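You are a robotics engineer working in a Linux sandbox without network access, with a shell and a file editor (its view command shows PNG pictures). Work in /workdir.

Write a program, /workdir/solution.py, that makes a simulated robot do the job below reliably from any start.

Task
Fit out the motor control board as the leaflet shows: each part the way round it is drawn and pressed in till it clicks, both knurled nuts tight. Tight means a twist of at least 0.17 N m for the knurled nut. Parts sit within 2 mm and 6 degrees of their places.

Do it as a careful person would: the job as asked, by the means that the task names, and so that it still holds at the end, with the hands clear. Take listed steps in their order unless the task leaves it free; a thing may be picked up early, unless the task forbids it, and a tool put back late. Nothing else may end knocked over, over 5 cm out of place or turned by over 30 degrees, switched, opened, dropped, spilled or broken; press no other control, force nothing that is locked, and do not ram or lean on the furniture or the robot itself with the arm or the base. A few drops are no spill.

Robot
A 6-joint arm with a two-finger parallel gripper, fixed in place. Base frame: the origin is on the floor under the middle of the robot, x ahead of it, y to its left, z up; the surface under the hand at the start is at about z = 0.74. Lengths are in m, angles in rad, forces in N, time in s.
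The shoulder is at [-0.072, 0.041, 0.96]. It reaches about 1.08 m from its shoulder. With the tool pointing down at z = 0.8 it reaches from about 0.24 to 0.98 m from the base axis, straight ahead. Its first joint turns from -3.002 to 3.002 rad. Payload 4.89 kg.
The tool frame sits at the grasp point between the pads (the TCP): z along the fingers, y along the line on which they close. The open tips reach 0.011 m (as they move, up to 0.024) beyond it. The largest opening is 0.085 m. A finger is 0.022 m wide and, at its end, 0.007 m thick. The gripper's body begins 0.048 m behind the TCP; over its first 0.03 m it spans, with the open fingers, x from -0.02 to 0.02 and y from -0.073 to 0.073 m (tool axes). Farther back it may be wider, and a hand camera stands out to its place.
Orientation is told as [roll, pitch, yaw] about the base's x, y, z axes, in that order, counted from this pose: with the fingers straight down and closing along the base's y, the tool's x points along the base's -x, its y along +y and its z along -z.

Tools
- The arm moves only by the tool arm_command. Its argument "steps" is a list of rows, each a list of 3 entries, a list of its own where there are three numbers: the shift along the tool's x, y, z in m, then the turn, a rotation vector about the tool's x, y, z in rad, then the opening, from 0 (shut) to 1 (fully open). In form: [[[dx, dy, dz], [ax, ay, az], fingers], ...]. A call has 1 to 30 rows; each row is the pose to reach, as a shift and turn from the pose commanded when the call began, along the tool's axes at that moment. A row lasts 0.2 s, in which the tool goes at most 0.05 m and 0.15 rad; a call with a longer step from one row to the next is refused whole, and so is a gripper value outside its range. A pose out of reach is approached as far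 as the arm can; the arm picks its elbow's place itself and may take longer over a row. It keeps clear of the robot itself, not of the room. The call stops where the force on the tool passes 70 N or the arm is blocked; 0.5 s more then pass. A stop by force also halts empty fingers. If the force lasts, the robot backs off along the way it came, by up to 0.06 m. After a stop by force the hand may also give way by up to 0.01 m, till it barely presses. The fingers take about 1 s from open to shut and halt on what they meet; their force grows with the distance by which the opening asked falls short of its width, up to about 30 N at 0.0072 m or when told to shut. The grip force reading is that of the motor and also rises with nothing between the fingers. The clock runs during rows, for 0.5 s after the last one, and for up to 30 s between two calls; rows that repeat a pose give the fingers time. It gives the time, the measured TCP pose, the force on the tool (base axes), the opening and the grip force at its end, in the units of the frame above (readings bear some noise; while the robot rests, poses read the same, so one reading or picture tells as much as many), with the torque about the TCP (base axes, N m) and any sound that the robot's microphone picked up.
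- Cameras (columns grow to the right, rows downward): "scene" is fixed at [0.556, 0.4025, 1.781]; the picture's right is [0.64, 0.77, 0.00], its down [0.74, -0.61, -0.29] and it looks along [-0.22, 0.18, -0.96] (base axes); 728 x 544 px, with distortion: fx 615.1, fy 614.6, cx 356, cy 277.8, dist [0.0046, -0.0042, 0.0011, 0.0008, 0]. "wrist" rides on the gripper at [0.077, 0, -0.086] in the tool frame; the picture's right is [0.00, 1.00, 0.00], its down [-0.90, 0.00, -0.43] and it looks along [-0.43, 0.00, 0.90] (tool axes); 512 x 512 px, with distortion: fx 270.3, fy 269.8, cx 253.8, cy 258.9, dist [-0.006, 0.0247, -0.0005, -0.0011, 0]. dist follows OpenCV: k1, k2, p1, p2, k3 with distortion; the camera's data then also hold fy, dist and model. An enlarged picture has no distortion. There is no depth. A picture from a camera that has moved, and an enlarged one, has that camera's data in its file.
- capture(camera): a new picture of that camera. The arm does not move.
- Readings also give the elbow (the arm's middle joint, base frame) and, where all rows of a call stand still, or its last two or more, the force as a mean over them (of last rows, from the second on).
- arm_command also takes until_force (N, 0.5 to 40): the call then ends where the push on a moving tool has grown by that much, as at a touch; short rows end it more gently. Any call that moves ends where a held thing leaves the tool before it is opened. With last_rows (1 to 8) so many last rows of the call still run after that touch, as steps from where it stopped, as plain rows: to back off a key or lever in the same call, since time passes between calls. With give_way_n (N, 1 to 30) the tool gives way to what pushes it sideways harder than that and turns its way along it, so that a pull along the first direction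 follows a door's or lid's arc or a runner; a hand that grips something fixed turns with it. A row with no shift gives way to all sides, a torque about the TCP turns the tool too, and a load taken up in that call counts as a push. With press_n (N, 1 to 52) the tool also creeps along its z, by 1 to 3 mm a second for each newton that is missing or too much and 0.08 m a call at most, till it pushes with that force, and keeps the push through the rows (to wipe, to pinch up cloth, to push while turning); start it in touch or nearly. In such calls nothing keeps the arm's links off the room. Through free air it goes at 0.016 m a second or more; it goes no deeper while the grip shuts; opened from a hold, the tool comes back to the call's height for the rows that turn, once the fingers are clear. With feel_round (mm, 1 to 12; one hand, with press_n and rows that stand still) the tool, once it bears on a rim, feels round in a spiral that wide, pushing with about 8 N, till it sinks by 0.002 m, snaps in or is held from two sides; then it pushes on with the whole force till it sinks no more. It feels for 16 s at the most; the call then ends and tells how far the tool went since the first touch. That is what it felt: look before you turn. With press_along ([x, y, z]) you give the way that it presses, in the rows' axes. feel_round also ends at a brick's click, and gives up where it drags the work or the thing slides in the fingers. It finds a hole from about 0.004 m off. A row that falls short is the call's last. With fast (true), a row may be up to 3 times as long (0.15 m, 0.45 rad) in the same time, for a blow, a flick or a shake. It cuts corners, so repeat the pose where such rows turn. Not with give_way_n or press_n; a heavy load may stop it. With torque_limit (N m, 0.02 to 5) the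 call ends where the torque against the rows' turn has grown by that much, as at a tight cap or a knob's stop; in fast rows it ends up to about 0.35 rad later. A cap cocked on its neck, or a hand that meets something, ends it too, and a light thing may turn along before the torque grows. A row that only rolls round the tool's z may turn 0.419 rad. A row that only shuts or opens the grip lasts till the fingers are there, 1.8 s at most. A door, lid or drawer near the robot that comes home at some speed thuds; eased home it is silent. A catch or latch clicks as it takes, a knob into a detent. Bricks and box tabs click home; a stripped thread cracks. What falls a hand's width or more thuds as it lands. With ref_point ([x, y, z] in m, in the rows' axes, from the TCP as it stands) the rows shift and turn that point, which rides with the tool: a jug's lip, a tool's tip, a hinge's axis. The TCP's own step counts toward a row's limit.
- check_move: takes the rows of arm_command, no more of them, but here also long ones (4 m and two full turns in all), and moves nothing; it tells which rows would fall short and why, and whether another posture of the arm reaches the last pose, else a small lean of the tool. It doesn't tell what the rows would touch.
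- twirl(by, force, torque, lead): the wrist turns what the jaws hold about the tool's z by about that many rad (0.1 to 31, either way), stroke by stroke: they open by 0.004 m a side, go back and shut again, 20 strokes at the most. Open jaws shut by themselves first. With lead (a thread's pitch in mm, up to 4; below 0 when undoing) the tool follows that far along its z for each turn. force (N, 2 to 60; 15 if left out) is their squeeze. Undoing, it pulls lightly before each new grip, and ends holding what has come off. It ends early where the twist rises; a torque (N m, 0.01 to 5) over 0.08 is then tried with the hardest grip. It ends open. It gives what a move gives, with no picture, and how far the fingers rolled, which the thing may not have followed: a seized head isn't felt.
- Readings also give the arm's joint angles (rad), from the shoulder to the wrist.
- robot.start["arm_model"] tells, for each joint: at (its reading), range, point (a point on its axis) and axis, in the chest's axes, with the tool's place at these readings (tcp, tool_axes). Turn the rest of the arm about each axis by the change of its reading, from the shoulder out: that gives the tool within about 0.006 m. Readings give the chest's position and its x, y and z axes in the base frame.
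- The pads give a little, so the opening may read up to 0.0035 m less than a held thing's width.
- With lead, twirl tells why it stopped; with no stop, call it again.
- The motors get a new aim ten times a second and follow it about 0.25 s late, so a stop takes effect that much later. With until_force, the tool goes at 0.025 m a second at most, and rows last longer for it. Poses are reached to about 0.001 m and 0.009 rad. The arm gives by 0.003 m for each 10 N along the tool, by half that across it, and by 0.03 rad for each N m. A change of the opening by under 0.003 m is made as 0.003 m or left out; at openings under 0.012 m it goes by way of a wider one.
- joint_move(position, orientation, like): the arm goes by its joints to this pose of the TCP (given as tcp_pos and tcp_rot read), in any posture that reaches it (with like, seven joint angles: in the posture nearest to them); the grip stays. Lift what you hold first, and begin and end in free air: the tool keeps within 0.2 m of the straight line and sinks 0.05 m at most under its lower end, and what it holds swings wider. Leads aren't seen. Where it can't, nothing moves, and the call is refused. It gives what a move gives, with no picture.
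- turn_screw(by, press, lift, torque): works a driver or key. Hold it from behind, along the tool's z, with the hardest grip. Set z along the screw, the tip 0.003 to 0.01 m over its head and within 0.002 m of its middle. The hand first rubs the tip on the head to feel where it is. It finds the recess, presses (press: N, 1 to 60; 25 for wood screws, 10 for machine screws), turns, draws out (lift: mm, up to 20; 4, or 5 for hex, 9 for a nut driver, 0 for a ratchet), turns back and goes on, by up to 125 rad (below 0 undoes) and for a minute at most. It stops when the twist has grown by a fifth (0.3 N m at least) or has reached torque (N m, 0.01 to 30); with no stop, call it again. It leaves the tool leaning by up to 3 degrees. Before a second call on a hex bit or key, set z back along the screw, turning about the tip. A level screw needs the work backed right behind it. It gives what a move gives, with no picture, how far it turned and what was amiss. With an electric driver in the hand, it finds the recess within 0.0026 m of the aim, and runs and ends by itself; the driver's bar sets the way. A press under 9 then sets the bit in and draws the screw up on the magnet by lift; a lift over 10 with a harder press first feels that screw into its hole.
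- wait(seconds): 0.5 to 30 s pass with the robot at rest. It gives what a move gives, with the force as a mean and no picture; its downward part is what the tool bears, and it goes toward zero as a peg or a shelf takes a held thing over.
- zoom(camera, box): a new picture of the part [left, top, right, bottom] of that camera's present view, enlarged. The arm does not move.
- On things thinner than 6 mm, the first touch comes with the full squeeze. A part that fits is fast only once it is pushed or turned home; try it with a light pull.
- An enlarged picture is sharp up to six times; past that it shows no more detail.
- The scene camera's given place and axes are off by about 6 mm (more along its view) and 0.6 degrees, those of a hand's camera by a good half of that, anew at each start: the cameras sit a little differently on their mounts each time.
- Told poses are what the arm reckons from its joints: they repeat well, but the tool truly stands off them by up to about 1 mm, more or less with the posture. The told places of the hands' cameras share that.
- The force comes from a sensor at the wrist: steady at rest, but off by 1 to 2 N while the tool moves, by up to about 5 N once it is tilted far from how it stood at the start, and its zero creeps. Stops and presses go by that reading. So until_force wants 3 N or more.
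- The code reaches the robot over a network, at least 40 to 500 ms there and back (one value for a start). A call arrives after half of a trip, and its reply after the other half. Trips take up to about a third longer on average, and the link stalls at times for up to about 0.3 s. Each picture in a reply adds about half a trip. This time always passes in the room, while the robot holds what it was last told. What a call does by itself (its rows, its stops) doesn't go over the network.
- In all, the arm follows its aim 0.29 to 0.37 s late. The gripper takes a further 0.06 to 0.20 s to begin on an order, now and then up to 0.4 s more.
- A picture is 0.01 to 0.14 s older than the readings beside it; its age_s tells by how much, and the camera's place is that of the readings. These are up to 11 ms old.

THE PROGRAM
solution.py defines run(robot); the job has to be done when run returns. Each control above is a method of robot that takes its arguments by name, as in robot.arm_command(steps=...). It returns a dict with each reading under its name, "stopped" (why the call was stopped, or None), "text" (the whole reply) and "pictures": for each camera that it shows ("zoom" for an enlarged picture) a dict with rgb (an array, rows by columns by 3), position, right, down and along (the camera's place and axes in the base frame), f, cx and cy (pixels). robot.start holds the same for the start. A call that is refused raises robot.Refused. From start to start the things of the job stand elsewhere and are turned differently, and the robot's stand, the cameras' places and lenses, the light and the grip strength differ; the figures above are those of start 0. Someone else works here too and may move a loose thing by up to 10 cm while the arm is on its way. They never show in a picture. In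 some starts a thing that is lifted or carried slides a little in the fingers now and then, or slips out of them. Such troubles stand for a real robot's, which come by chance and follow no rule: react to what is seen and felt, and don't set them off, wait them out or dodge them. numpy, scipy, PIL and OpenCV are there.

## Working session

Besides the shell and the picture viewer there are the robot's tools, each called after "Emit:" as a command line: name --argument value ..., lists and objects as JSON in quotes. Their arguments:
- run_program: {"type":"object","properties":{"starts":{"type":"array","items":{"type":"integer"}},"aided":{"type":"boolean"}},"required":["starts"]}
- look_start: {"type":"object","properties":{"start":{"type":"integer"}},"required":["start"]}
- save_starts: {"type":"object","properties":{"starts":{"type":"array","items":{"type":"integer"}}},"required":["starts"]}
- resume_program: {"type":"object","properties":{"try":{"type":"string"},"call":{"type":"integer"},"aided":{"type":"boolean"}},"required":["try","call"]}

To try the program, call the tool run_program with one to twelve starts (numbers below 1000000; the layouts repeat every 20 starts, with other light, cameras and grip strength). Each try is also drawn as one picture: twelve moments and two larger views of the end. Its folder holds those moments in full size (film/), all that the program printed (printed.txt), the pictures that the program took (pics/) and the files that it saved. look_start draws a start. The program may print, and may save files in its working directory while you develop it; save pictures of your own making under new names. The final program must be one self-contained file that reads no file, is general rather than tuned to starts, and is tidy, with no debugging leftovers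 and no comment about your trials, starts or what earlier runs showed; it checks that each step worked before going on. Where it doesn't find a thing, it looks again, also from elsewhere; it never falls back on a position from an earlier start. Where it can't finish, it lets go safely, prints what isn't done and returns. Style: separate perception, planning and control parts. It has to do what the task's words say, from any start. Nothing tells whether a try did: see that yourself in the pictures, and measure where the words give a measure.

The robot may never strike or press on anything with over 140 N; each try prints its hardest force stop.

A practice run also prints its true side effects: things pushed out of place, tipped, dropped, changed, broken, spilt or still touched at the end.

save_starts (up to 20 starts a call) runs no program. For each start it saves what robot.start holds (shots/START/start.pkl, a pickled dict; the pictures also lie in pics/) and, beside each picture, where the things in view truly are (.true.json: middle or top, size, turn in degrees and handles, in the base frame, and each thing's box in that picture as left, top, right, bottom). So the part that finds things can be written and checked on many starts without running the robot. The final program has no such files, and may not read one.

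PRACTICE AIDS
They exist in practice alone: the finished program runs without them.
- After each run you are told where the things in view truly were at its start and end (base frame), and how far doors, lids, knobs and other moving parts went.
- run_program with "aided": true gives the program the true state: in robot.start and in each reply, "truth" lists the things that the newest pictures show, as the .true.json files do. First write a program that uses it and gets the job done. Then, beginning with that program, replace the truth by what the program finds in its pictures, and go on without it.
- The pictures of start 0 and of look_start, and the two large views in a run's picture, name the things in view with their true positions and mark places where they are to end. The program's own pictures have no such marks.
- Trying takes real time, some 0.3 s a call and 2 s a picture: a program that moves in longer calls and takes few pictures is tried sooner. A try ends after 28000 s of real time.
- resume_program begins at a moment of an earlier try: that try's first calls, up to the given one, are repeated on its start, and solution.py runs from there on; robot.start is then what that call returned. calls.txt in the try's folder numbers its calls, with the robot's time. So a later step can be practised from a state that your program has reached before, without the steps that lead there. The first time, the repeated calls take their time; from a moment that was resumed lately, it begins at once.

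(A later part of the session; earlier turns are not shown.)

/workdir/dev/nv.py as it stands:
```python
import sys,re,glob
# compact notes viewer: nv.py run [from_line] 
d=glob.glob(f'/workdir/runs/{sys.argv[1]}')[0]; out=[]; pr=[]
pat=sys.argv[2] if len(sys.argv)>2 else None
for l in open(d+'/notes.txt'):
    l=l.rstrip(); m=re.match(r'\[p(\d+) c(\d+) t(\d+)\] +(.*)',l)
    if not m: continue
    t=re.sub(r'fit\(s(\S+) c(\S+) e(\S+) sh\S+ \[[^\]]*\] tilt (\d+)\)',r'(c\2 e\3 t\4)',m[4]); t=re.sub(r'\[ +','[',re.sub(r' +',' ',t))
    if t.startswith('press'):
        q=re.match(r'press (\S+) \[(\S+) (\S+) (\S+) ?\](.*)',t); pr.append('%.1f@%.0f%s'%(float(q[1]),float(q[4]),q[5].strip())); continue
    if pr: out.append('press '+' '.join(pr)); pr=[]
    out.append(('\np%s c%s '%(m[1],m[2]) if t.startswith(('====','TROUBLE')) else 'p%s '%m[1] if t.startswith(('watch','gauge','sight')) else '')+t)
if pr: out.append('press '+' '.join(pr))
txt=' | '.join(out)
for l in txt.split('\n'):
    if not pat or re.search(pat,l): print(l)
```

Emit:
run_program --starts '[38,39,22,23,25,32,33,35,20,29,31,36]'

```text
start 38: the program ran to its end; ended at 3794 s after 1870 calls; force stops 0; side effects: none; picture: runs/021_start38/film.png
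truly, at the start (base frame, m): control board chassis middle [0.638, 0.335, 0.771], turned -90.0 degrees; fan bridge middle [0.715, 0.027, 0.762], turned 75.0 degrees; motor driver middle [0.555, 0.598, 0.756], turned 11.0 degrees; terminal block middle [0.686, 0.686, 0.754], turned -55.0 degrees; motor driver middle [0.491, 0.686, 0.751], turned -161.0 degrees; terminal block middle [0.681, 0.546, 0.754], turned -150.0 degrees; motor driver middle [0.508, 0.409, 0.751], turned 127.0 degrees; terminal block middle [0.619, 0.589, 0.754], turned -17.0 degrees; motor driver middle [0.62, 0.512, 0.756], turned 56.0 degrees; terminal block middle [0.468, 0.589, 0.746], turned 85.0 degrees; flat fuse middle [0.593, 0.055, 0.75], turned 175.0 degrees; flat fuse middle [0.519, 0.32, 0.742], turned 22.0 degrees; flat fuse middle [0.814, 0.06, 0.742], turned 122.0 degrees; relay middle [0.524, 0.194, 0.758], turned 180.0 degrees; processor card middle [0.622, 0.666, 0.756], turned 107.0 degrees; radio card middle [0.715, 0.525, 0.768], turned -90.0 degrees
truly, at the end (base frame, m): control board chassis middle [0.638, 0.335, 0.771], turned -90.0 degrees; fan bridge middle [0.776, 0.042, 0.748], turned 80.0 degrees; motor driver middle [0.644, 0.403, 0.767], turned -90.0 degrees; terminal block middle [0.682, 0.371, 0.769], turned -90.0 degrees; motor driver middle [0.644, 0.307, 0.767], turned -90.0 degrees; terminal block middle [0.682, 0.307, 0.769], turned -90.0 degrees; motor driver middle [0.644, 0.339, 0.767], turned -90.0 degrees; terminal block middle [0.682, 0.403, 0.769], turned -90.0 degrees; motor driver middle [0.644, 0.371, 0.767], turned -90.0 degrees; terminal block middle [0.682, 0.339, 0.769], turned -90.0 degrees; flat fuse middle [0.479, 0.335, 0.742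], turned 30.0 degrees; flat fuse middle [0.657, 0.257, 0.766], turned 90.0 degrees; flat fuse middle [0.63, 0.257, 0.766], turned 90.0 degrees; relay middle [0.597, 0.263, 0.772], turned -90.0 degrees; processor card middle [0.6, 0.392, 0.767], turned -90.0 degrees; radio card middle [0.599, 0.327, 0.775], turned -90.0 degrees
Not fitted: red fuse, fan bridge, knurled nut, knurled nut.
pics 484 real 3388 cpu 166

start 39: the program ran to its end; ended at 2291 s after 999 calls; force stops 0; side effects: none; picture: runs/021_start39/film.png
truly, at the start (base frame, m): control board chassis middle [0.315, 0.588, 0.771], turned 0.0 degrees; fan bridge middle [0.593, 0.471, 0.752], turned -2.0 degrees; motor driver middle [-0.011, 0.459, 0.748], turned -31.0 degrees; terminal block middle [0.126, 0.463, 0.75], turned -139.0 degrees; motor driver middle [0.012, 0.514, 0.756], turned -21.0 degrees; terminal block middle [0.092, 0.573, 0.754], turned -96.0 degrees; motor driver middle [0.247, 0.482, 0.751], turned 113.0 degrees; terminal block middle [0.081, 0.617, 0.754], turned 129.0 degrees; motor driver middle [0.156, 0.658, 0.756], turned -82.0 degrees; terminal block middle [0.069, 0.502, 0.754], turned -18.0 degrees; flat fuse middle [0.42, 0.702, 0.742], turned 171.0 degrees; flat fuse middle [0.342, 0.491, 0.742], turned -65.0 degrees; flat fuse middle [0.688, 0.65, 0.746], turned 111.0 degrees; relay middle [0.457, 0.538, 0.761], turned 101.0 degrees; processor card middle [0.025, 0.665, 0.761], turned 0.0 degrees; radio card middle [0.125, 0.664, 0.768], turned 0.0 degrees
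truly, at the end (base frame, m): control board chassis middle [0.315, 0.588, 0.771], turned 0.0 degrees; fan bridge middle [0.294, 0.594, 0.794], turned 0.0 degrees; motor driver middle [0.279, 0.594, 0.767], turned 0.0 degrees; terminal block middle [0.247, 0.632, 0.769], turned 0.0 degrees; motor driver middle [0.247, 0.594, 0.767], turned 0.0 degrees; terminal block middle [0.311, 0.632, 0.769], turned -1.0 degrees; motor driver middle [0.343, 0.594, 0.767], turned 0.0 degrees; terminal block middle [0.343, 0.632, 0.769], turned 0.0 degrees; motor driver middle [0.311, 0.594, 0.767], turned 0.0 degrees; terminal block middle [0.279, 0.632, 0.769], turned 0.0 degrees; flat fuse middle [0.393, 0.634, 0.766], turned 180.0 degrees; flat fuse middle [0.393, 0.607, 0.766], turned 180.0 degrees; flat fuse middle [0.393, 0.58, 0.766], turned 180.0 degrees; relay middle [0.387, 0.547, 0.771], turned 0.0 degrees; processor card middle [0.259, 0.55, 0.768], turned 0.0 degrees; radio card middle [0.323, 0.549, 0.775], turned 0.0 degrees
All parts are home and both nuts are tight.
pics 232 real 2609 cpu 89

start 22: the program ran to its end; ended at 10509 s after 5491 calls; force stops 22, the hardest at 111 N; side effects: none; picture: runs/021_start22/film.png
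truly, at the start (base frame, m): control board chassis middle [0.638, 0.335, 0.771], turned -90.0 degrees; fan bridge middle [0.777, 0.026, 0.757], turned -15.0 degrees; motor driver middle [0.573, 0.714, 0.75], turned 174.0 degrees; terminal block middle [0.523, 0.484, 0.749], turned 56.0 degrees; motor driver middle [0.507, 0.689, 0.748], turned -133.0 degrees; terminal block middle [0.616, 0.581, 0.754], turned -173.0 degrees; motor driver middle [0.547, 0.576, 0.756], turned 162.0 degrees; terminal block middle [0.699, 0.562, 0.754], turned -15.0 degrees; motor driver middle [0.517, 0.395, 0.751], turned -6.0 degrees; terminal block middle [0.471, 0.555, 0.746], turned -137.0 degrees; flat fuse middle [0.728, 0.197, 0.75], turned 109.0 degrees; flat fuse middle [0.654, 0.205, 0.75], turned 142.0 degrees; flat fuse middle [0.736, 0.125, 0.75], turned -118.0 degrees; relay middle [0.489, 0.215, 0.753], turned -6.0 degrees; processor card middle [0.686, 0.657, 0.756], turned -15.0 degrees; radio card middle [0.715, 0.525, 0.768], turned -90.0 degrees
truly, at the end (base frame, m): control board chassis middle [0.638, 0.348, 0.771], turned -89.0 degrees; fan bridge middle [0.643, 0.368, 0.794], turned 91.0 degrees; motor driver middle [0.644, 0.32, 0.767], turned -89.0 degrees; terminal block middle [0.681, 0.417, 0.769], turned -90.0 degrees; motor driver middle [0.643, 0.416, 0.767], turned -89.0 degrees; terminal block middle [0.681, 0.353, 0.769], turned -89.0 degrees; motor driver middle [0.643, 0.384, 0.767], turned -89.0 degrees; terminal block middle [0.682, 0.321, 0.769], turned -89.0 degrees; motor driver middle [0.643, 0.352, 0.767], turned -89.0 degrees; terminal block middle [0.681, 0.385, 0.769], turned -89.0 degrees; flat fuse middle [0.685, 0.271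, 0.766], turned 91.0 degrees; flat fuse middle [0.658, 0.27, 0.766], turned 91.0 degrees; flat fuse middle [0.631, 0.27, 0.766], turned 91.0 degrees; relay middle [0.597, 0.276, 0.771], turned -89.0 degrees; processor card middle [0.599, 0.404, 0.767], turned -89.0 degrees; radio card middle [0.599, 0.34, 0.775], turned -89.0 degrees
Not fitted: knurled nut.
pics 1846 real 10583 cpu 712

start 23: the program ran to its end; ended at 2704 s after 1081 calls; force stops 0; side effects: none; picture: runs/021_start23/film.png
truly, at the start (base frame, m): control board chassis middle [0.738, 0.235, 0.771], turned -90.0 degrees; fan bridge middle [0.655, -0.11, 0.756], turned -178.0 degrees; motor driver middle [0.627, 0.562, 0.751], turned -179.0 degrees; terminal block middle [0.572, 0.319, 0.746], turned 154.0 degrees; motor driver middle [0.694, 0.617, 0.75], turned 155.0 degrees; terminal block middle [0.726, 0.515, 0.754], turned -23.0 degrees; motor driver middle [0.651, 0.49, 0.756], turned 90.0 degrees; terminal block middle [0.775, 0.431, 0.754], turned 160.0 degrees; motor driver middle [0.626, 0.276, 0.751], turned -146.0 degrees; terminal block middle [0.63, 0.204, 0.746], turned 157.0 degrees; flat fuse middle [0.883, -0.042, 0.742], turned -45.0 degrees; flat fuse middle [0.644, 0.33, 0.742], turned -148.0 degrees; flat fuse middle [0.797, -0.164, 0.742], turned -6.0 degrees; relay middle [0.621, 0.032, 0.755], turned -71.0 degrees; processor card middle [0.604, 0.456, 0.749], turned -105.0 degrees; radio card middle [0.815, 0.425, 0.768], turned -90.0 degrees
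truly, at the end (base frame, m): control board chassis middle [0.738, 0.235, 0.771], turned -90.0 degrees; fan bridge middle [0.743, 0.255, 0.794], turned -90.0 degrees; motor driver middle [0.744, 0.239, 0.767], turned -90.0 degrees; terminal block middle [0.782, 0.271, 0.769], turned -90.0 degrees; motor driver middle [0.744, 0.207, 0.767], turned -90.0 degrees; terminal block middle [0.782, 0.239, 0.769], turned -90.0 degrees; motor driver middle [0.744, 0.303, 0.767], turned -90.0 degrees; terminal block middle [0.782, 0.207, 0.769], turned -90.0 degrees; motor driver middle [0.744, 0.271, 0.767], turned -90.0 degrees; terminal block middle [0.782, 0.303, 0.769], turned -90.0 degrees; flat fuse middle [0.784, 0.157, 0.766], turned -90.0 degrees; flat fuse middle [0.757, 0.157, 0.766], turned 90.0 degrees; flat fuse middle [0.73, 0.157, 0.766], turned 90.0 degrees; relay middle [0.697, 0.163, 0.771], turned -90.0 degrees; processor card middle [0.7, 0.292, 0.767], turned -90.0 degrees; radio card middle [0.699, 0.227, 0.775], turned -91.0 degrees
All parts are home and both nuts are tight.
pics 257 real 2939 cpu 103

start 25: the program ran to its end; ended at 2502 s after 1084 calls; force stops 0; side effects: none; picture: runs/021_start25/film.png
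truly, at the start (base frame, m): control board chassis middle [0.674, 0.299, 0.771], turned -45.0 degrees; fan bridge middle [0.901, 0.18, 0.763], turned -45.0 degrees; motor driver middle [0.357, 0.543, 0.75], turned -148.0 degrees; terminal block middle [0.474, 0.57, 0.754], turned -131.0 degrees; motor driver middle [0.405, 0.456, 0.756], turned -34.0 degrees; terminal block middle [0.51, 0.521, 0.754], turned -49.0 degrees; motor driver middle [0.604, 0.439, 0.756], turned 127.0 degrees; terminal block middle [0.511, 0.413, 0.754], turned 159.0 degrees; motor driver middle [0.475, 0.335, 0.751], turned 72.0 degrees; terminal block middle [0.598, 0.226, 0.746], turned 29.0 degrees; flat fuse middle [0.973, 0.197, 0.742], turned -80.0 degrees; flat fuse middle [0.735, 0.199, 0.75], turned -119.0 degrees; flat fuse middle [1.014, 0.212, 0.742], turned -38.0 degrees; relay middle [0.795, 0.185, 0.765], turned 45.0 degrees; processor card middle [0.56, 0.522, 0.756], turned 124.0 degrees; radio card middle [0.594, 0.488, 0.768], turned -45.0 degrees
truly, at the end (base frame, m): control board chassis middle [0.672, 0.299, 0.771], turned -45.0 degrees; fan bridge middle [0.662, 0.318, 0.794], turned -45.0 degrees; motor driver middle [0.696, 0.284, 0.767], turned -45.0 degrees; terminal block middle [0.723, 0.311, 0.769], turned -45.0 degrees; motor driver middle [0.629, 0.352, 0.767], turned -45.0 degrees; terminal block middle [0.655, 0.379, 0.769], turned -45.0 degrees; motor driver middle [0.651, 0.329, 0.767], turned -45.0 degrees; terminal block middle [0.678, 0.356, 0.769], turned -45.0 degrees; motor driver middle [0.674, 0.306, 0.767], turned -45.0 degrees; terminal block middle [0.701, 0.333, 0.769], turned -45.0 degrees; flat fuse middle [0.76, 0.277, 0.766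], turned -45.0 degrees; flat fuse middle [0.741, 0.258, 0.766], turned 135.0 degrees; flat fuse middle [0.722, 0.239, 0.766], turned 135.0 degrees; relay middle [0.694, 0.219, 0.772], turned -45.0 degrees; processor card middle [0.606, 0.312, 0.767], turned -45.0 degrees; radio card middle [0.651, 0.266, 0.775], turned -45.0 degrees
All parts are home and both nuts are tight.
pics 264 real 2675 cpu 122

start 32: the program ran to its end; ended at 2525 s after 1032 calls; force stops 0; side effects: none; picture: runs/021_start32/film.png
truly, at the start (base frame, m): control board chassis middle [0.675, 0.37, 0.771], turned -43.0 degrees; fan bridge middle [0.943, 0.139, 0.756], turned -47.0 degrees; motor driver middle [0.401, 0.459, 0.751], turned -17.0 degrees; terminal block middle [0.451, 0.612, 0.762], turned -45.0 degrees; motor driver middle [0.33, 0.572, 0.75], turned -142.0 degrees; terminal block middle [0.496, 0.529, 0.754], turned 71.0 degrees; motor driver middle [0.455, 0.416, 0.748], turned 134.0 degrees; terminal block middle [0.564, 0.578, 0.754], turned 15.0 degrees; motor driver middle [0.472, 0.395, 0.751], turned -156.0 degrees; terminal block middle [0.58, 0.306, 0.746], turned 155.0 degrees; flat fuse middle [0.807, 0.385, 0.742], turned 74.0 degrees; flat fuse middle [0.546, 0.342, 0.742], turned -91.0 degrees; flat fuse middle [0.957, 0.194, 0.75], turned -110.0 degrees; relay middle [0.674, 0.203, 0.753], turned 79.0 degrees; processor card middle [0.467, 0.659, 0.756], turned -69.0 degrees; radio card middle [0.594, 0.559, 0.768], turned -45.0 degrees
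truly, at the end (base frame, m): control board chassis middle [0.675, 0.37, 0.771], turned -43.0 degrees; fan bridge middle [0.664, 0.388, 0.794], turned -43.0 degrees; motor driver middle [0.653, 0.399, 0.767], turned -43.0 degrees; terminal block middle [0.655, 0.449, 0.769], turned -43.0 degrees; motor driver middle [0.7, 0.356, 0.767], turned -43.0 degrees; terminal block middle [0.679, 0.427, 0.769], turned -43.0 degrees; motor driver middle [0.63, 0.421, 0.767], turned -43.0 degrees; terminal block middle [0.726, 0.383, 0.769], turned -43.0 degrees; motor driver middle [0.676, 0.377, 0.767], turned -43.0 degrees; terminal block middle [0.702, 0.405, 0.769], turned -43.0 degrees; flat fuse middle [0.764, 0.351, 0.766], turned -43.0 degrees; flat fuse middle [0.745, 0.331, 0.766], turned 137.0 degrees; flat fuse middle [0.727, 0.311, 0.766], turned 137.0 degrees; relay middle [0.7, 0.291, 0.771], turned -43.0 degrees; processor card middle [0.608, 0.381, 0.767], turned -43.0 degrees; radio card middle [0.655, 0.336, 0.775], turned -44.0 degrees
All parts are home and both nuts are tight.
pics 245 real 2732 cpu 99

start 33: the program ran to its end; ended at 2403 s after 1046 calls; force stops 0; side effects: none; picture: runs/021_start33/film.png
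truly, at the start (base frame, m): control board chassis middle [0.709, 0.264, 0.771], turned -45.0 degrees; fan bridge middle [0.996, 0.041, 0.756], turned 37.0 degrees; motor driver middle [0.359, 0.437, 0.751], turned 174.0 degrees; terminal block middle [0.456, 0.202, 0.746], turned 14.0 degrees; motor driver middle [0.391, 0.486, 0.75], turned 14.0 degrees; terminal block middle [0.526, 0.467, 0.762], turned -45.0 degrees; motor driver middle [0.643, 0.399, 0.756], turned -67.0 degrees; terminal block middle [0.595, 0.431, 0.754], turned 126.0 degrees; motor driver middle [0.556, 0.223, 0.751], turned -163.0 degrees; terminal block middle [0.656, 0.114, 0.746], turned -94.0 degrees; flat fuse middle [0.88, -0.001, 0.75], turned 139.0 degrees; flat fuse middle [0.575, 0.245, 0.742], turned 96.0 degrees; flat fuse middle [0.804, -0.048, 0.742], turned -153.0 degrees; relay middle [0.713, 0.049, 0.753], turned 67.0 degrees; processor card middle [0.521, 0.541, 0.756], turned 92.0 degrees; radio card middle [0.629, 0.453, 0.768], turned -45.0 degrees
truly, at the end (base frame, m): control board chassis middle [0.709, 0.264, 0.771], turned -45.0 degrees; fan bridge middle [0.698, 0.282, 0.794], turned 135.0 degrees; motor driver middle [0.688, 0.293, 0.767], turned -45.0 degrees; terminal block middle [0.714, 0.32, 0.769], turned -45.0 degrees; motor driver middle [0.733, 0.248, 0.767], turned -45.0 degrees; terminal block middle [0.692, 0.343, 0.769], turned -45.0 degrees; motor driver middle [0.665, 0.316, 0.767], turned -45.0 degrees; terminal block middle [0.76, 0.275, 0.769], turned -45.0 degrees; motor driver middle [0.71, 0.271, 0.767], turned -45.0 degrees; terminal block middle [0.737, 0.298, 0.769], turned -45.0 degrees; flat fuse middle [0.796, 0.241, 0.766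], turned -45.0 degrees; flat fuse middle [0.778, 0.222, 0.766], turned -45.0 degrees; flat fuse middle [0.758, 0.203, 0.766], turned 135.0 degrees; relay middle [0.731, 0.184, 0.772], turned -45.0 degrees; processor card middle [0.642, 0.277, 0.767], turned -45.0 degrees; radio card middle [0.687, 0.23, 0.775], turned -44.0 degrees
All parts are home and both nuts are tight.
pics 251 real 2637 cpu 134

start 35: the program ran to its end; ended at 2712 s after 1478 calls; force stops 0; side effects: none; picture: runs/021_start35/film.png
truly, at the start (base frame, m): control board chassis middle [0.679, 0.319, 0.771], turned 48.0 degrees; fan bridge middle [0.846, -0.025, 0.753], turned -178.0 degrees; motor driver middle [0.361, 0.456, 0.751], turned -78.0 degrees; terminal block middle [0.479, 0.277, 0.746], turned 99.0 degrees; motor driver middle [0.402, 0.485, 0.751], turned -21.0 degrees; terminal block middle [0.583, 0.537, 0.754], turned 127.0 degrees; motor driver middle [0.477, 0.447, 0.756], turned -165.0 degrees; terminal block middle [0.525, 0.518, 0.754], turned 152.0 degrees; motor driver middle [0.434, 0.428, 0.751], turned 149.0 degrees; terminal block middle [0.641, 0.464, 0.754], turned 23.0 degrees; flat fuse middle [1.056, 0.332, 0.742], turned -51.0 degrees; flat fuse middle [0.825, 0.214, 0.75], turned 88.0 degrees; flat fuse middle [0.764, 0.058, 0.746], turned 178.0 degrees; relay middle [0.693, 0.136, 0.755], turned -158.0 degrees; processor card middle [0.47, 0.536, 0.756], turned -142.0 degrees; radio card middle [0.629, 0.523, 0.768], turned -45.0 degrees
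truly, at the end (base frame, m): control board chassis middle [0.678, 0.318, 0.771], turned 49.0 degrees; fan bridge middle [0.846, -0.025, 0.753], turned -178.0 degrees; motor driver middle [0.65, 0.295, 0.767], turned 48.0 degrees; terminal block middle [0.6, 0.296, 0.769], turned 49.0 degrees; motor driver middle [0.692, 0.343, 0.767], turned 49.0 degrees; terminal block middle [0.664, 0.369, 0.769], turned 49.0 degrees; motor driver middle [0.629, 0.271, 0.767], turned 49.0 degrees; terminal block middle [0.621, 0.32, 0.769], turned 49.0 degrees; motor driver middle [0.671, 0.319, 0.767], turned 49.0 degrees; terminal block middle [0.643, 0.344, 0.769], turned 48.0 degrees; flat fuse middle [1.056, 0.332, 0.742], turned -51.0 degrees; flat fuse middle [0.716, 0.39, 0.766], turned 49.0 degrees; flat fuse middle [0.736, 0.372, 0.766], turned -131.0 degrees; relay middle [0.757, 0.346, 0.771], turned 49.0 degrees; processor card middle [0.67, 0.251, 0.767], turned 48.0 degrees; radio card middle [0.713, 0.299, 0.776], turned 48.0 degrees
Not fitted: red fuse, fan bridge, knurled nut, knurled nut.
pics 386 real 2834 cpu 150

start 20: the program ran to its end; ended at 2714 s after 1133 calls; force stops 0; side effects: none; picture: runs/021_start20/film.png
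truly, at the start (base frame, m): control board chassis middle [0.315, 0.688, 0.771], turned 0.0 degrees; fan bridge middle [0.622, 0.818, 0.755], turned 108.0 degrees; motor driver middle [-0.011, 0.608, 0.756], turned 118.0 degrees; terminal block middle [0.006, 0.682, 0.754], turned -71.0 degrees; terminal block middle [0.12, 0.651, 0.754], turned -159.0 degrees; motor driver middle [0.404, 0.581, 0.751], turned 111.0 degrees; terminal block middle [0.106, 0.725, 0.754], turned -121.0 degrees; motor driver middle [0.196, 0.571, 0.751], turned 107.0 degrees; terminal block middle [0.237, 0.523, 0.746], turned 107.0 degrees; flat fuse middle [0.68, 0.542, 0.742], turned 66.0 degrees; flat fuse middle [0.445, 0.591, 0.75], turned 129.0 degrees; flat fuse middle [0.533, 0.567, 0.742], turned -35.0 degrees; relay middle [0.334, 0.573, 0.753], turned -4.0 degrees; processor card middle [0.025, 0.766, 0.761], turned 0.0 degrees; radio card middle [0.125, 0.765, 0.768], turned 0.0 degrees; knurled nut middle [0.539, 0.68, 0.755], turned -152.0 degrees
truly, at the end (base frame, m): control board chassis middle [0.315, 0.688, 0.771], turned 0.0 degrees; fan bridge middle [0.295, 0.693, 0.794], turned 0.0 degrees; motor driver middle [0.28, 0.694, 0.767], turned 0.0 degrees; terminal block middle [0.343, 0.732, 0.769], turned 0.0 degrees; motor driver middle [0.248, 0.694, 0.767], turned 0.0 degrees; terminal block middle [0.279, 0.732, 0.769], turned 0.0 degrees; motor driver middle [0.311, 0.694, 0.767], turned 0.0 degrees; terminal block middle [0.311, 0.732, 0.769], turned 0.0 degrees; motor driver middle [0.343, 0.694, 0.767], turned 0.0 degrees; terminal block middle [0.247, 0.732, 0.769], turned 0.0 degrees; flat fuse middle [0.394, 0.734, 0.766], turned 0.0 degrees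; flat fuse middle [0.394, 0.707, 0.766], turned 0.0 degrees; flat fuse middle [0.393, 0.68, 0.766], turned -180.0 degrees; relay middle [0.388, 0.647, 0.771], turned 0.0 degrees; processor card middle [0.259, 0.65, 0.768], turned 0.0 degrees; radio card middle [0.323, 0.649, 0.775], turned 1.0 degrees
All parts are home and both nuts are tight.
pics 286 real 2890 cpu 130

start 29: the program ran to its end; ended at 28895 s after 12882 calls; force stops 0; side effects: none; picture: runs/021_start29/film.png
truly, at the start (base frame, m): control board chassis middle [0.639, 0.334, 0.771], turned -45.0 degrees; fan bridge middle [0.954, 0.206, 0.755], turned -131.0 degrees; motor driver middle [0.323, 0.444, 0.751], turned 44.0 degrees; terminal block middle [0.407, 0.434, 0.754], turned 77.0 degrees; motor driver middle [0.336, 0.428, 0.751], turned -140.0 degrees; terminal block middle [0.401, 0.526, 0.754], turned -38.0 degrees; motor driver middle [0.491, 0.436, 0.756], turned -111.0 degrees; terminal block middle [0.495, 0.498, 0.762], turned 45.0 degrees; motor driver middle [0.575, 0.462, 0.756], turned 82.0 degrees; terminal block middle [0.519, 0.288, 0.746], turned 89.0 degrees; flat fuse middle [0.968, 0.347, 0.742], turned -54.0 degrees; flat fuse middle [0.576, 0.247, 0.742], turned -29.0 degrees; flat fuse middle [0.735, 0.144, 0.75], turned -15.0 degrees; relay middle [0.76, 0.22, 0.765], turned 45.0 degrees; processor card middle [0.488, 0.595, 0.761], turned -45.0 degrees; radio card middle [0.559, 0.523, 0.768], turned -45.0 degrees
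truly, at the end (base frame, m): control board chassis middle [0.638, 0.339, 0.771], turned -46.0 degrees; fan bridge middle [0.629, 0.358, 0.794], turned 134.0 degrees; motor driver middle [0.662, 0.323, 0.767], turned -46.0 degrees; terminal block middle [0.644, 0.396, 0.769], turned -46.0 degrees; motor driver middle [0.639, 0.346, 0.767], turned -46.0 degrees; terminal block middle [0.689, 0.35, 0.769], turned -46.0 degrees; terminal block middle [0.622, 0.419, 0.769], turned -46.0 degrees; motor driver middle [0.617, 0.369, 0.767], turned -46.0 degrees; terminal block middle [0.667, 0.373, 0.769], turned -46.0 degrees; flat fuse middle [0.725, 0.316, 0.766], turned 134.0 degrees; flat fuse middle [0.706, 0.297, 0.766], turned 134.0 degrees; flat fuse middle [0.687, 0.278, 0.766], turned 134.0 degrees; relay middle [0.659, 0.259, 0.771], turned -46.0 degrees; processor card middle [0.571, 0.353, 0.767], turned -46.0 degrees; radio card middle [0.616, 0.306, 0.775], turned -45.0 degrees; knurled nut middle [0.677, 0.308, 0.797], turned -106.0 degrees
Not fitted: knurled nut, knurled nut.
pics 5261 real 25101 cpu 2225

start 31: the program ran to its end; ended at 2147 s after 970 calls; force stops 0; side effects: none; picture: runs/021_start31/film.png
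truly, at the start (base frame, m): control board chassis middle [0.638, -0.215, 0.771], turned -90.0 degrees; fan bridge middle [0.489, -0.557, 0.748], turned 113.0 degrees; motor driver middle [0.5, 0.077, 0.751], turned -139.0 degrees; terminal block middle [0.554, 0.012, 0.754], turned 3.0 degrees; motor driver middle [0.519, 0.17, 0.751], turned 144.0 degrees; terminal block middle [0.652, 0.058, 0.762], turned -90.0 degrees; motor driver middle [0.717, 0.123, 0.756], turned 5.0 degrees; terminal block middle [0.699, 0.015, 0.754], turned -67.0 degrees; motor driver middle [0.489, 0.0, 0.751], turned 178.0 degrees; terminal block middle [0.61, -0.064, 0.754], turned -134.0 degrees; flat fuse middle [0.868, -0.468, 0.742], turned -163.0 degrees; flat fuse middle [0.521, -0.305, 0.742], turned -76.0 degrees; flat fuse middle [0.673, -0.591, 0.75], turned -102.0 degrees; relay middle [0.619, -0.393, 0.761], turned 12.0 degrees; processor card middle [0.716, 0.076, 0.761], turned -90.0 degrees; radio card middle [0.715, -0.025, 0.768], turned -90.0 degrees
truly, at the end (base frame, m): control board chassis middle [0.638, -0.215, 0.771], turned -90.0 degrees; fan bridge middle [0.644, -0.196, 0.794], turned -90.0 degrees; motor driver middle [0.644, -0.179, 0.767], turned -90.0 degrees; terminal block middle [0.682, -0.243, 0.769], turned -90.0 degrees; motor driver middle [0.644, -0.243, 0.767], turned -90.0 degrees; terminal block middle [0.682, -0.147, 0.769], turned -90.0 degrees; motor driver middle [0.644, -0.147, 0.767], turned -90.0 degrees; terminal block middle [0.682, -0.179, 0.769], turned -90.0 degrees; motor driver middle [0.644, -0.211, 0.767], turned -90.0 degrees; terminal block middle [0.682, -0.211, 0.769], turned -90.0 degrees; flat fuse middle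 [0.684, -0.293, 0.766], turned -90.0 degrees; flat fuse middle [0.657, -0.293, 0.766], turned -90.0 degrees; flat fuse middle [0.63, -0.293, 0.766], turned 90.0 degrees; relay middle [0.597, -0.287, 0.771], turned -90.0 degrees; processor card middle [0.6, -0.159, 0.767], turned -90.0 degrees; radio card middle [0.599, -0.223, 0.775], turned -91.0 degrees
All parts are home and both nuts are tight.
pics 238 real 2382 cpu 99

start 36: the program ran to its end; ended at 2229 s after 1036 calls; force stops 0; side effects: none; picture: runs/021_start36/film.png
truly, at the start (base frame, m): control board chassis middle [0.315, 0.738, 0.771], turned 0.0 degrees; fan bridge middle [0.56, 0.814, 0.763], turned 0.0 degrees; motor driver middle [-0.073, 0.704, 0.748], turned -151.0 degrees; terminal block middle [0.171, 0.78, 0.754], turned 177.0 degrees; motor driver middle [0.035, 0.608, 0.748], turned 162.0 degrees; terminal block middle [0.054, 0.774, 0.754], turned -121.0 degrees; motor driver middle [0.104, 0.577, 0.751], turned -81.0 degrees; terminal block middle [0.121, 0.696, 0.754], turned 176.0 degrees; motor driver middle [0.099, 0.62, 0.75], turned 10.0 degrees; terminal block middle [0.357, 0.626, 0.746], turned -95.0 degrees; flat fuse middle [0.558, 0.605, 0.742], turned 33.0 degrees; flat fuse middle [0.426, 0.699, 0.75], turned -92.0 degrees; flat fuse middle [0.614, 0.864, 0.746], turned -171.0 degrees; relay middle [0.46, 0.627, 0.758], turned -97.0 degrees; processor card middle [0.025, 0.816, 0.761], turned 0.0 degrees; radio card middle [0.125, 0.815, 0.768], turned 0.0 degrees
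truly, at the end (base frame, m): control board chassis middle [0.315, 0.738, 0.771], turned 0.0 degrees; fan bridge middle [0.295, 0.744, 0.794], turned -180.0 degrees; motor driver middle [0.279, 0.744, 0.767], turned 0.0 degrees; terminal block middle [0.343, 0.782, 0.769], turned 0.0 degrees; motor driver middle [0.247, 0.744, 0.767], turned 0.0 degrees; terminal block middle [0.311, 0.782, 0.769], turned 0.0 degrees; motor driver middle [0.343, 0.744, 0.767], turned 0.0 degrees; terminal block middle [0.279, 0.782, 0.769], turned 0.0 degrees; motor driver middle [0.311, 0.744, 0.767], turned 0.0 degrees; terminal block middle [0.247, 0.782, 0.769], turned 0.0 degrees; flat fuse middle [0.393, 0.784, 0.766], turned -180.0 degrees; flat fuse middle [0.393, 0.757, 0.766], turned 0.0 degrees; flat fuse middle [0.393, 0.73, 0.766], turned -180.0 degrees; relay middle [0.387, 0.697, 0.771], turned 0.0 degrees; processor card middle [0.259, 0.7, 0.767], turned 0.0 degrees; radio card middle [0.324, 0.699, 0.774], turned 0.0 degrees
All parts are home and both nuts are tight.
pics 249 real 2493 cpu 113
```

```bash
cd /workdir/dev; F='s/| p[0-9]* sight[^|]*//g; s/| steady[^|]*//g; s/| p[0-9]* watch[^|]*//g; s/| fixture[^|]*//g'; echo "$F" > short.sed; for s in 22 29; do echo "--- $s"; python3 nv.py 021_start$s | grep -A16 -m1 "==== 14" | sed -f short.sed | cut -c1-560; done; for s in 22 29 35 38; do grep -h TROUBLE ../runs/021_start$s/notes.txt | cut -d']' -f2 | cut -c1-70| sort | uniq -c | sort -rn | head -8; echo; done
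```

```text
--- 22
p238 c991 ==== 14 fan bridge lean 7 -0 left -1 True 40.00 50.00 0.53 | gripped 39.70 40.00 [0.1 -0.8 1.9] | press 0.3@3 0.3@7 | p244 gauge (c2.52 e0.95 t0) [0.1 -0.7 0.1] | 
p244 c1015 ==== 15 knurled nut lean -1 0 left -1 True 24.00 34.00 3.77 | gripped 24.40 24.00 [-0.1 -0.6 0.7] | press 6.0@0 6.0@3 5.9@5 | twirl 3.11 fingers rolled: 16.232 / strokes: 6 | twirl 1.02 fingers rolled: 15.708 / strokes: 6 | twirl 0.23 fingers rolled: 5.341 / strokes: 4 / stopped: the twist at the wrist rose to the torque asked for | p250 gauge (c2.24 e0.94 t3) [-0.9 -0.1 1.4] | 
p250 c1043 TROUBLE the knurled nut is not home | inspect [643. 425. 798.5] 3 knurled nut (c1.98 e0.79 t0) | 
p253 c1049 ==== 15 knurled nut lean 0 0 left -1 True 24.00 34.00 6.80 | gripped 24.90 24.00 [0.9 -2.1 1.1] | 
p256 c1058 TROUBLE the part slipped from the fingers | inspect [635.1 443. 755. ] 3 None | inspect [635.1 443. 755. ] 3 None | inspect [647.1 443. 755. ] 3 None | inspect [647.1 443. 755. ] 3 None | inspect [647.1 431. 755. ] 3 None | inspect [647.1 431. 755. ] 3 None | inspect [643.1 443. 755. ] 3 None | inspect [643.1 443. 755. ] 3 None | inspect [635.1 451. 755. ] 3 None | inspect [635.1 451. 755. ] 3 None | inspect [627.1 443. 755. ] 3 None | inspect [627.1 443. 755. ] 3 None | inspect [643.1 423. 755. ] 3 None | inspect [643.1 423. 755. ] 3 None | i
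p351 c1264 ==== 15 knurled nut lean 1 0 left -1 True 24.00 34.00 3.78 | gripped 24.90 24.00 [-0.2 0.5 1. ] | 
p355 c1274 TROUBLE the board does not lie as it did | down True 0.13 [0.1 -1.1 -0.4] | inspect [477.4 335.1 747. ] 3 knurled nut (c2.00 e0.83 t1) | 
p367 c1309 ==== 15 knurled nut lean -1 0 left -1 True 24.00 34.00 3.80 | gripped 24.90 24.00 [0.7 0. 0.4] | press 14.6@0 14.6@3 14.6@5 | press 14.9@0 14.9@2 14.9@5 | press 14.5@0 14.5@3 14.5@5 | press 14.6@-0 14.6@2 14.6@6 | press 14.6@0 14.5@2 14.5@6 | 
p380 c1389 TROUBLE the nut does not go onto its post | down True -0.23 [-0.6 -0.2 -0. ] | inspect [477.4 335.1 747. ] 3 knurled nut (c1.99 e0.79 t2) | 
p383 c1404 ==== 15 knurled nut lean 2 0 left -1 True 24.00 34.00 3.84 | gripped 24.90 24.00 [0.4 0.1 0.9] | press 14.7@0 14.7@3 14.7@5 | press 15.0@1 15.0@3 15.0@7 | press 14.6@-0 14.6@2 14.6@4 | press 14.7@-0 14.7@2 14.6@4 | press 14.6@0 14.6@3 14.6@5 | 
p396 c1482 TROUBLE the nut does not go onto its post | down True 0.02 [0.4 -0.2 0.3] | inspect [477.4 335.1 747. ] 3 knurled nut (c2.10 e0.81 t2) | 
p399 c1496 ==== 15 knurled nut lean -2 0 left -1 True 24.00 34.00 3.83 | gripped 24.40 24.00 [-0. 0.6 1.2] | press 15.1@0 15.1@2 15.1@6 | press 15.4@-0 15.6@2 15.6@6 | press 15.3@0 15.3@2 15.3@4 | press 15.6@0 15.6@3 15.4@6 | press 15.1@0 15.1@3 15.1@7 | 
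p413 c1576 TROUBLE the nut does not go onto its post | down True -0.16 [0.1 0.2 0.5] | inspect [477.4 335.1 747. ] 3 knurled nut (c2.01 e0.83 t2) | 
p416 c1590 ==== 15 knurled nut lean -2 0 left -1 True 24.00 34.00 3.84 | gripped 24.40 24.00 [0.8 0.7 0.6] | press 14.7@0 14.7@2 14.7@6 | press 15.0@0 15.0@2 15.0@6 | press 15.0@1 15.0@3 15.0@7 | press 14.9@-0 14.9@2 14.9@6 | press 14.9@0 14.9@2 14.9@6 | 
p429 c1668 TROUBLE the nut does not go onto its post | down True 0.19 [-0.4 0.3 0.1] | inspect [477.4 335.1 747. ] 3 knurled nut (c2.11 e0.81 t2) | 
p432 c1682 ==== 15 knurled nut lean -2 0 left -1 True 24.00 34.00 3.86 | gripped 24.90 24.00 [0.3 0.1 0.4] | press 15.4@0 15.4@3 15.4@7 | press 15.1@0 15.1@2 15.0@6 | press 15.2@1 15.2@3 | press 15.0@0 15.0@2 14.9@6 | press 14.6@0 14.6@2 14.5@6 | 
p445 c1758 TROUBLE the nut does not go onto its post | down True -0.40 [-0.1 0.3 -0.4] | inspect [477.4 335.1 747. ] 3 knurled nut (c1.93 e0.82 t2) | 
--- 29
p228 c911 ==== 14 fan bridge lean 0 -5 left -1 True 40.00 50.00 0.93 | gripped 39.70 40.00 [-0.8 1.3 0.6] | press 1.1@1 0.9@2 0.8@5 0.8@9 | p234 gauge (c2.53 e0.96 t0) [-0. 0.1 0.8] | 
p234 c937 ==== 15 knurled nut lean -1 0 left -1 True 24.00 34.00 3.74 | gripped 24.80 24.00 [-0.4 1.2 0. ] | press 5.7@-0 5.7@3 5.7@6 | twirl 1.96 fingers rolled: 17.104 / strokes: 6 | twirl -0.24 fingers rolled: 15.708 / strokes: 6 | twirl -1.13 fingers rolled: 5.288 / strokes: 4 / stopped: the twist at the wrist rose to the torque asked for | p240 gauge (c2.38 e0.92 t3) [-0.8 -0.2 1.4] | 
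p240 c966 TROUBLE the knurled nut is not home | inspect [579.7 402.1 797.5] 3 knurled nut (c1.98 e0.83 t1) | 
p243 c972 ==== 15 knurled nut lean 1 0 left -1 True 24.00 34.00 6.76 | gripped 24.40 24.00 [-1. 1.2 0.7] | 
p246 c981 TROUBLE the part slipped from the fingers | inspect [572.6 425.7 754.3] 3 None | inspect [572.6 425.7 754.3] 3 None | inspect [560.6 421.7 754.3] 3 None | inspect [560.6 421.7 754.3] 3 None | inspect [584.6 425.7 754.3] 3 None | inspect [584.6 425.7 754.3] 3 None | inspect [556.6 425.7 754.3] 3 None | inspect [556.6 425.7 754.3] 3 None | inspect [552.6 413.7 754.3] 3 None | inspect [552.6 413.7 754.3] 3 None | inspect [616.6 277.7 754.3] 3 None | inspect [616.6 277.7 754.3] 3 None | inspect [596.6 437.7 754.3] 3 None | inspect [596.6 437.7 754.
p347 c1199 ==== 15 knurled nut lean 1 0 left -1 True 24.00 34.00 3.74 | gripped 24.80 24.00 [-1.1 1.3 -0.2] | press 14.6@-0 14.6@2 14.5@6 | press 14.5@0 14.5@3 14.5@6 | press 14.7@1 14.7@3 | press 14.6@0 14.6@2 14.6@5 | press 14.6@0 14.6@3 14.6@5 | 
p360 c1276 TROUBLE the nut does not go onto its post | down True -0.05 [-0.3 0.2 -0.5] | inspect [527. 222.6 746.3] 3 knurled nut (c1.82 e0.80 t1) | 
p363 c1290 ==== 15 knurled nut lean -1 0 left -1 True 24.00 34.00 3.80 | gripped 23.90 24.00 [-1. 0.9 -0. ] | press 14.6@0 14.6@3 14.6@5 | press 14.8@-0 14.8@2 14.8@7 | press 14.3@-0 14.3@2 14.3@6 | press 14.8@0 14.8@3 14.8@7 | press 14.9@0 14.9@2 14.9@6 | 
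p376 c1366 TROUBLE the nut does not go onto its post | down True 0.04 [-0.2 0.5 -0.1] | inspect [527. 222.6 746.3] 3 knurled nut (c1.83 e0.79 t1) | 
p379 c1380 ==== 15 knurled nut lean 1 0 left -1 True 24.00 34.00 3.84 | gripped 24.80 24.00 [-0.8 0.5 -0.2] | press 15.0@1 15.0@3 15.0@7 | press 14.7@0 14.7@3 14.7@7 | press 14.8@0 14.7@2 14.7@7 | press 14.8@0 14.8@3 14.7@5 | press 14.7@-0 14.7@2 14.7@4 | 
p392 c1457 TROUBLE the nut does not go onto its post | down True 0.04 [-0.3 -0.2 0.2] | inspect [527. 222.6 746.3] 3 knurled nut (c1.84 e0.80 t1) | 
p395 c1472 ==== 15 knurled nut lean -1 0 left -1 True 24.00 34.00 3.84 | gripped 24.80 24.00 [-0.5 0.4 0.3] | press 14.8@0 14.8@3 14.8@5 | press 15.2@-0 15.2@2 15.2@4 | press 15.2@0 15.2@3 15.2@7 | press 15.1@1 15.1@3 14.9@5 | press 15.1@0 15.1@2 15.1@6 | 
p408 c1550 TROUBLE the nut does not go onto its post | down True -0.07 [0.1 0.2 0.1] | inspect [527. 222.6 746.3] 3 knurled nut (c1.81 e0.79 t1) | 
p411 c1564 ==== 15 knurled nut lean -1 0 left -1 True 24.00 34.00 3.83 | gripped 24.80 24.00 [0. 0.6 0.5] | press 14.5@-0 14.4@2 14.4@4 | press 14.9@1 14.9@3 | press 14.6@0 14.6@2 14.6@5 | press 14.4@0 14.4@3 14.4@7 | press 14.5@0 14.5@2 14.5@5 | 
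p424 c1642 TROUBLE the nut does not go onto its post | down True -0.25 [0.5 -0.2 -0.2] | inspect [527. 222.6 746.3] 3 knurled nut (c1.82 e0.80 t1) | 
p427 c1656 ==== 15 knurled nut lean -1 0 left -1 True 24.00 34.00 3.85 | gripped 24.80 24.00 [-0.8 0.7 -0.1] | press 14.0@-0 14.0@2 14.0@4 | press 13.7@0 13.7@2 13.7@6 | press 14.0@0 14.0@2 14.0@6 | press 13.8@0 13.8@2 13.8@5 | press 14.0@0 14.0@3 14.0@5 | 
p440 c1736 TROUBLE the nut does not go onto its post | down True -0.81 [0.1 -0.4 0.6] | inspect [527. 222.6 746.3] 3 knurled nut (c1.82 e0.81 t1) | 
     17  TROUBLE there is no way to take the knurled nut
     17  TROUBLE the nut does not go onto its post
      1  TROUBLE the part slipped from the fingers
      1  TROUBLE the part does not sit in the jaws as it should
      1  TROUBLE the knurled nut is not home
      1  TROUBLE the board does not lie as it did
      1  TROUBLE stopped in row 5: the force on the tool passed its limit at 8
      1  TROUBLE stopped in row 4: the force on the tool passed its limit at 7

     58  TROUBLE there is no way to take the knurled nut
     17  TROUBLE the nut does not go onto its post
      6  TROUBLE the part slipped from the fingers
      2  TROUBLE the knurled nut is not home
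      1  TROUBLE the part does not lie as it did

     40  TROUBLE the fingers met something
      1  TROUBLE the arm fell short

     18  TROUBLE the fingers met something
      6  TROUBLE the part sits too far askew in the jaws
      5  TROUBLE the part slipped from the fingers
      2  TROUBLE the part does not lie as it did
      1  TROUBLE the jaws did not close on the part
      1  TROUBLE the holder does not lie as it did
```

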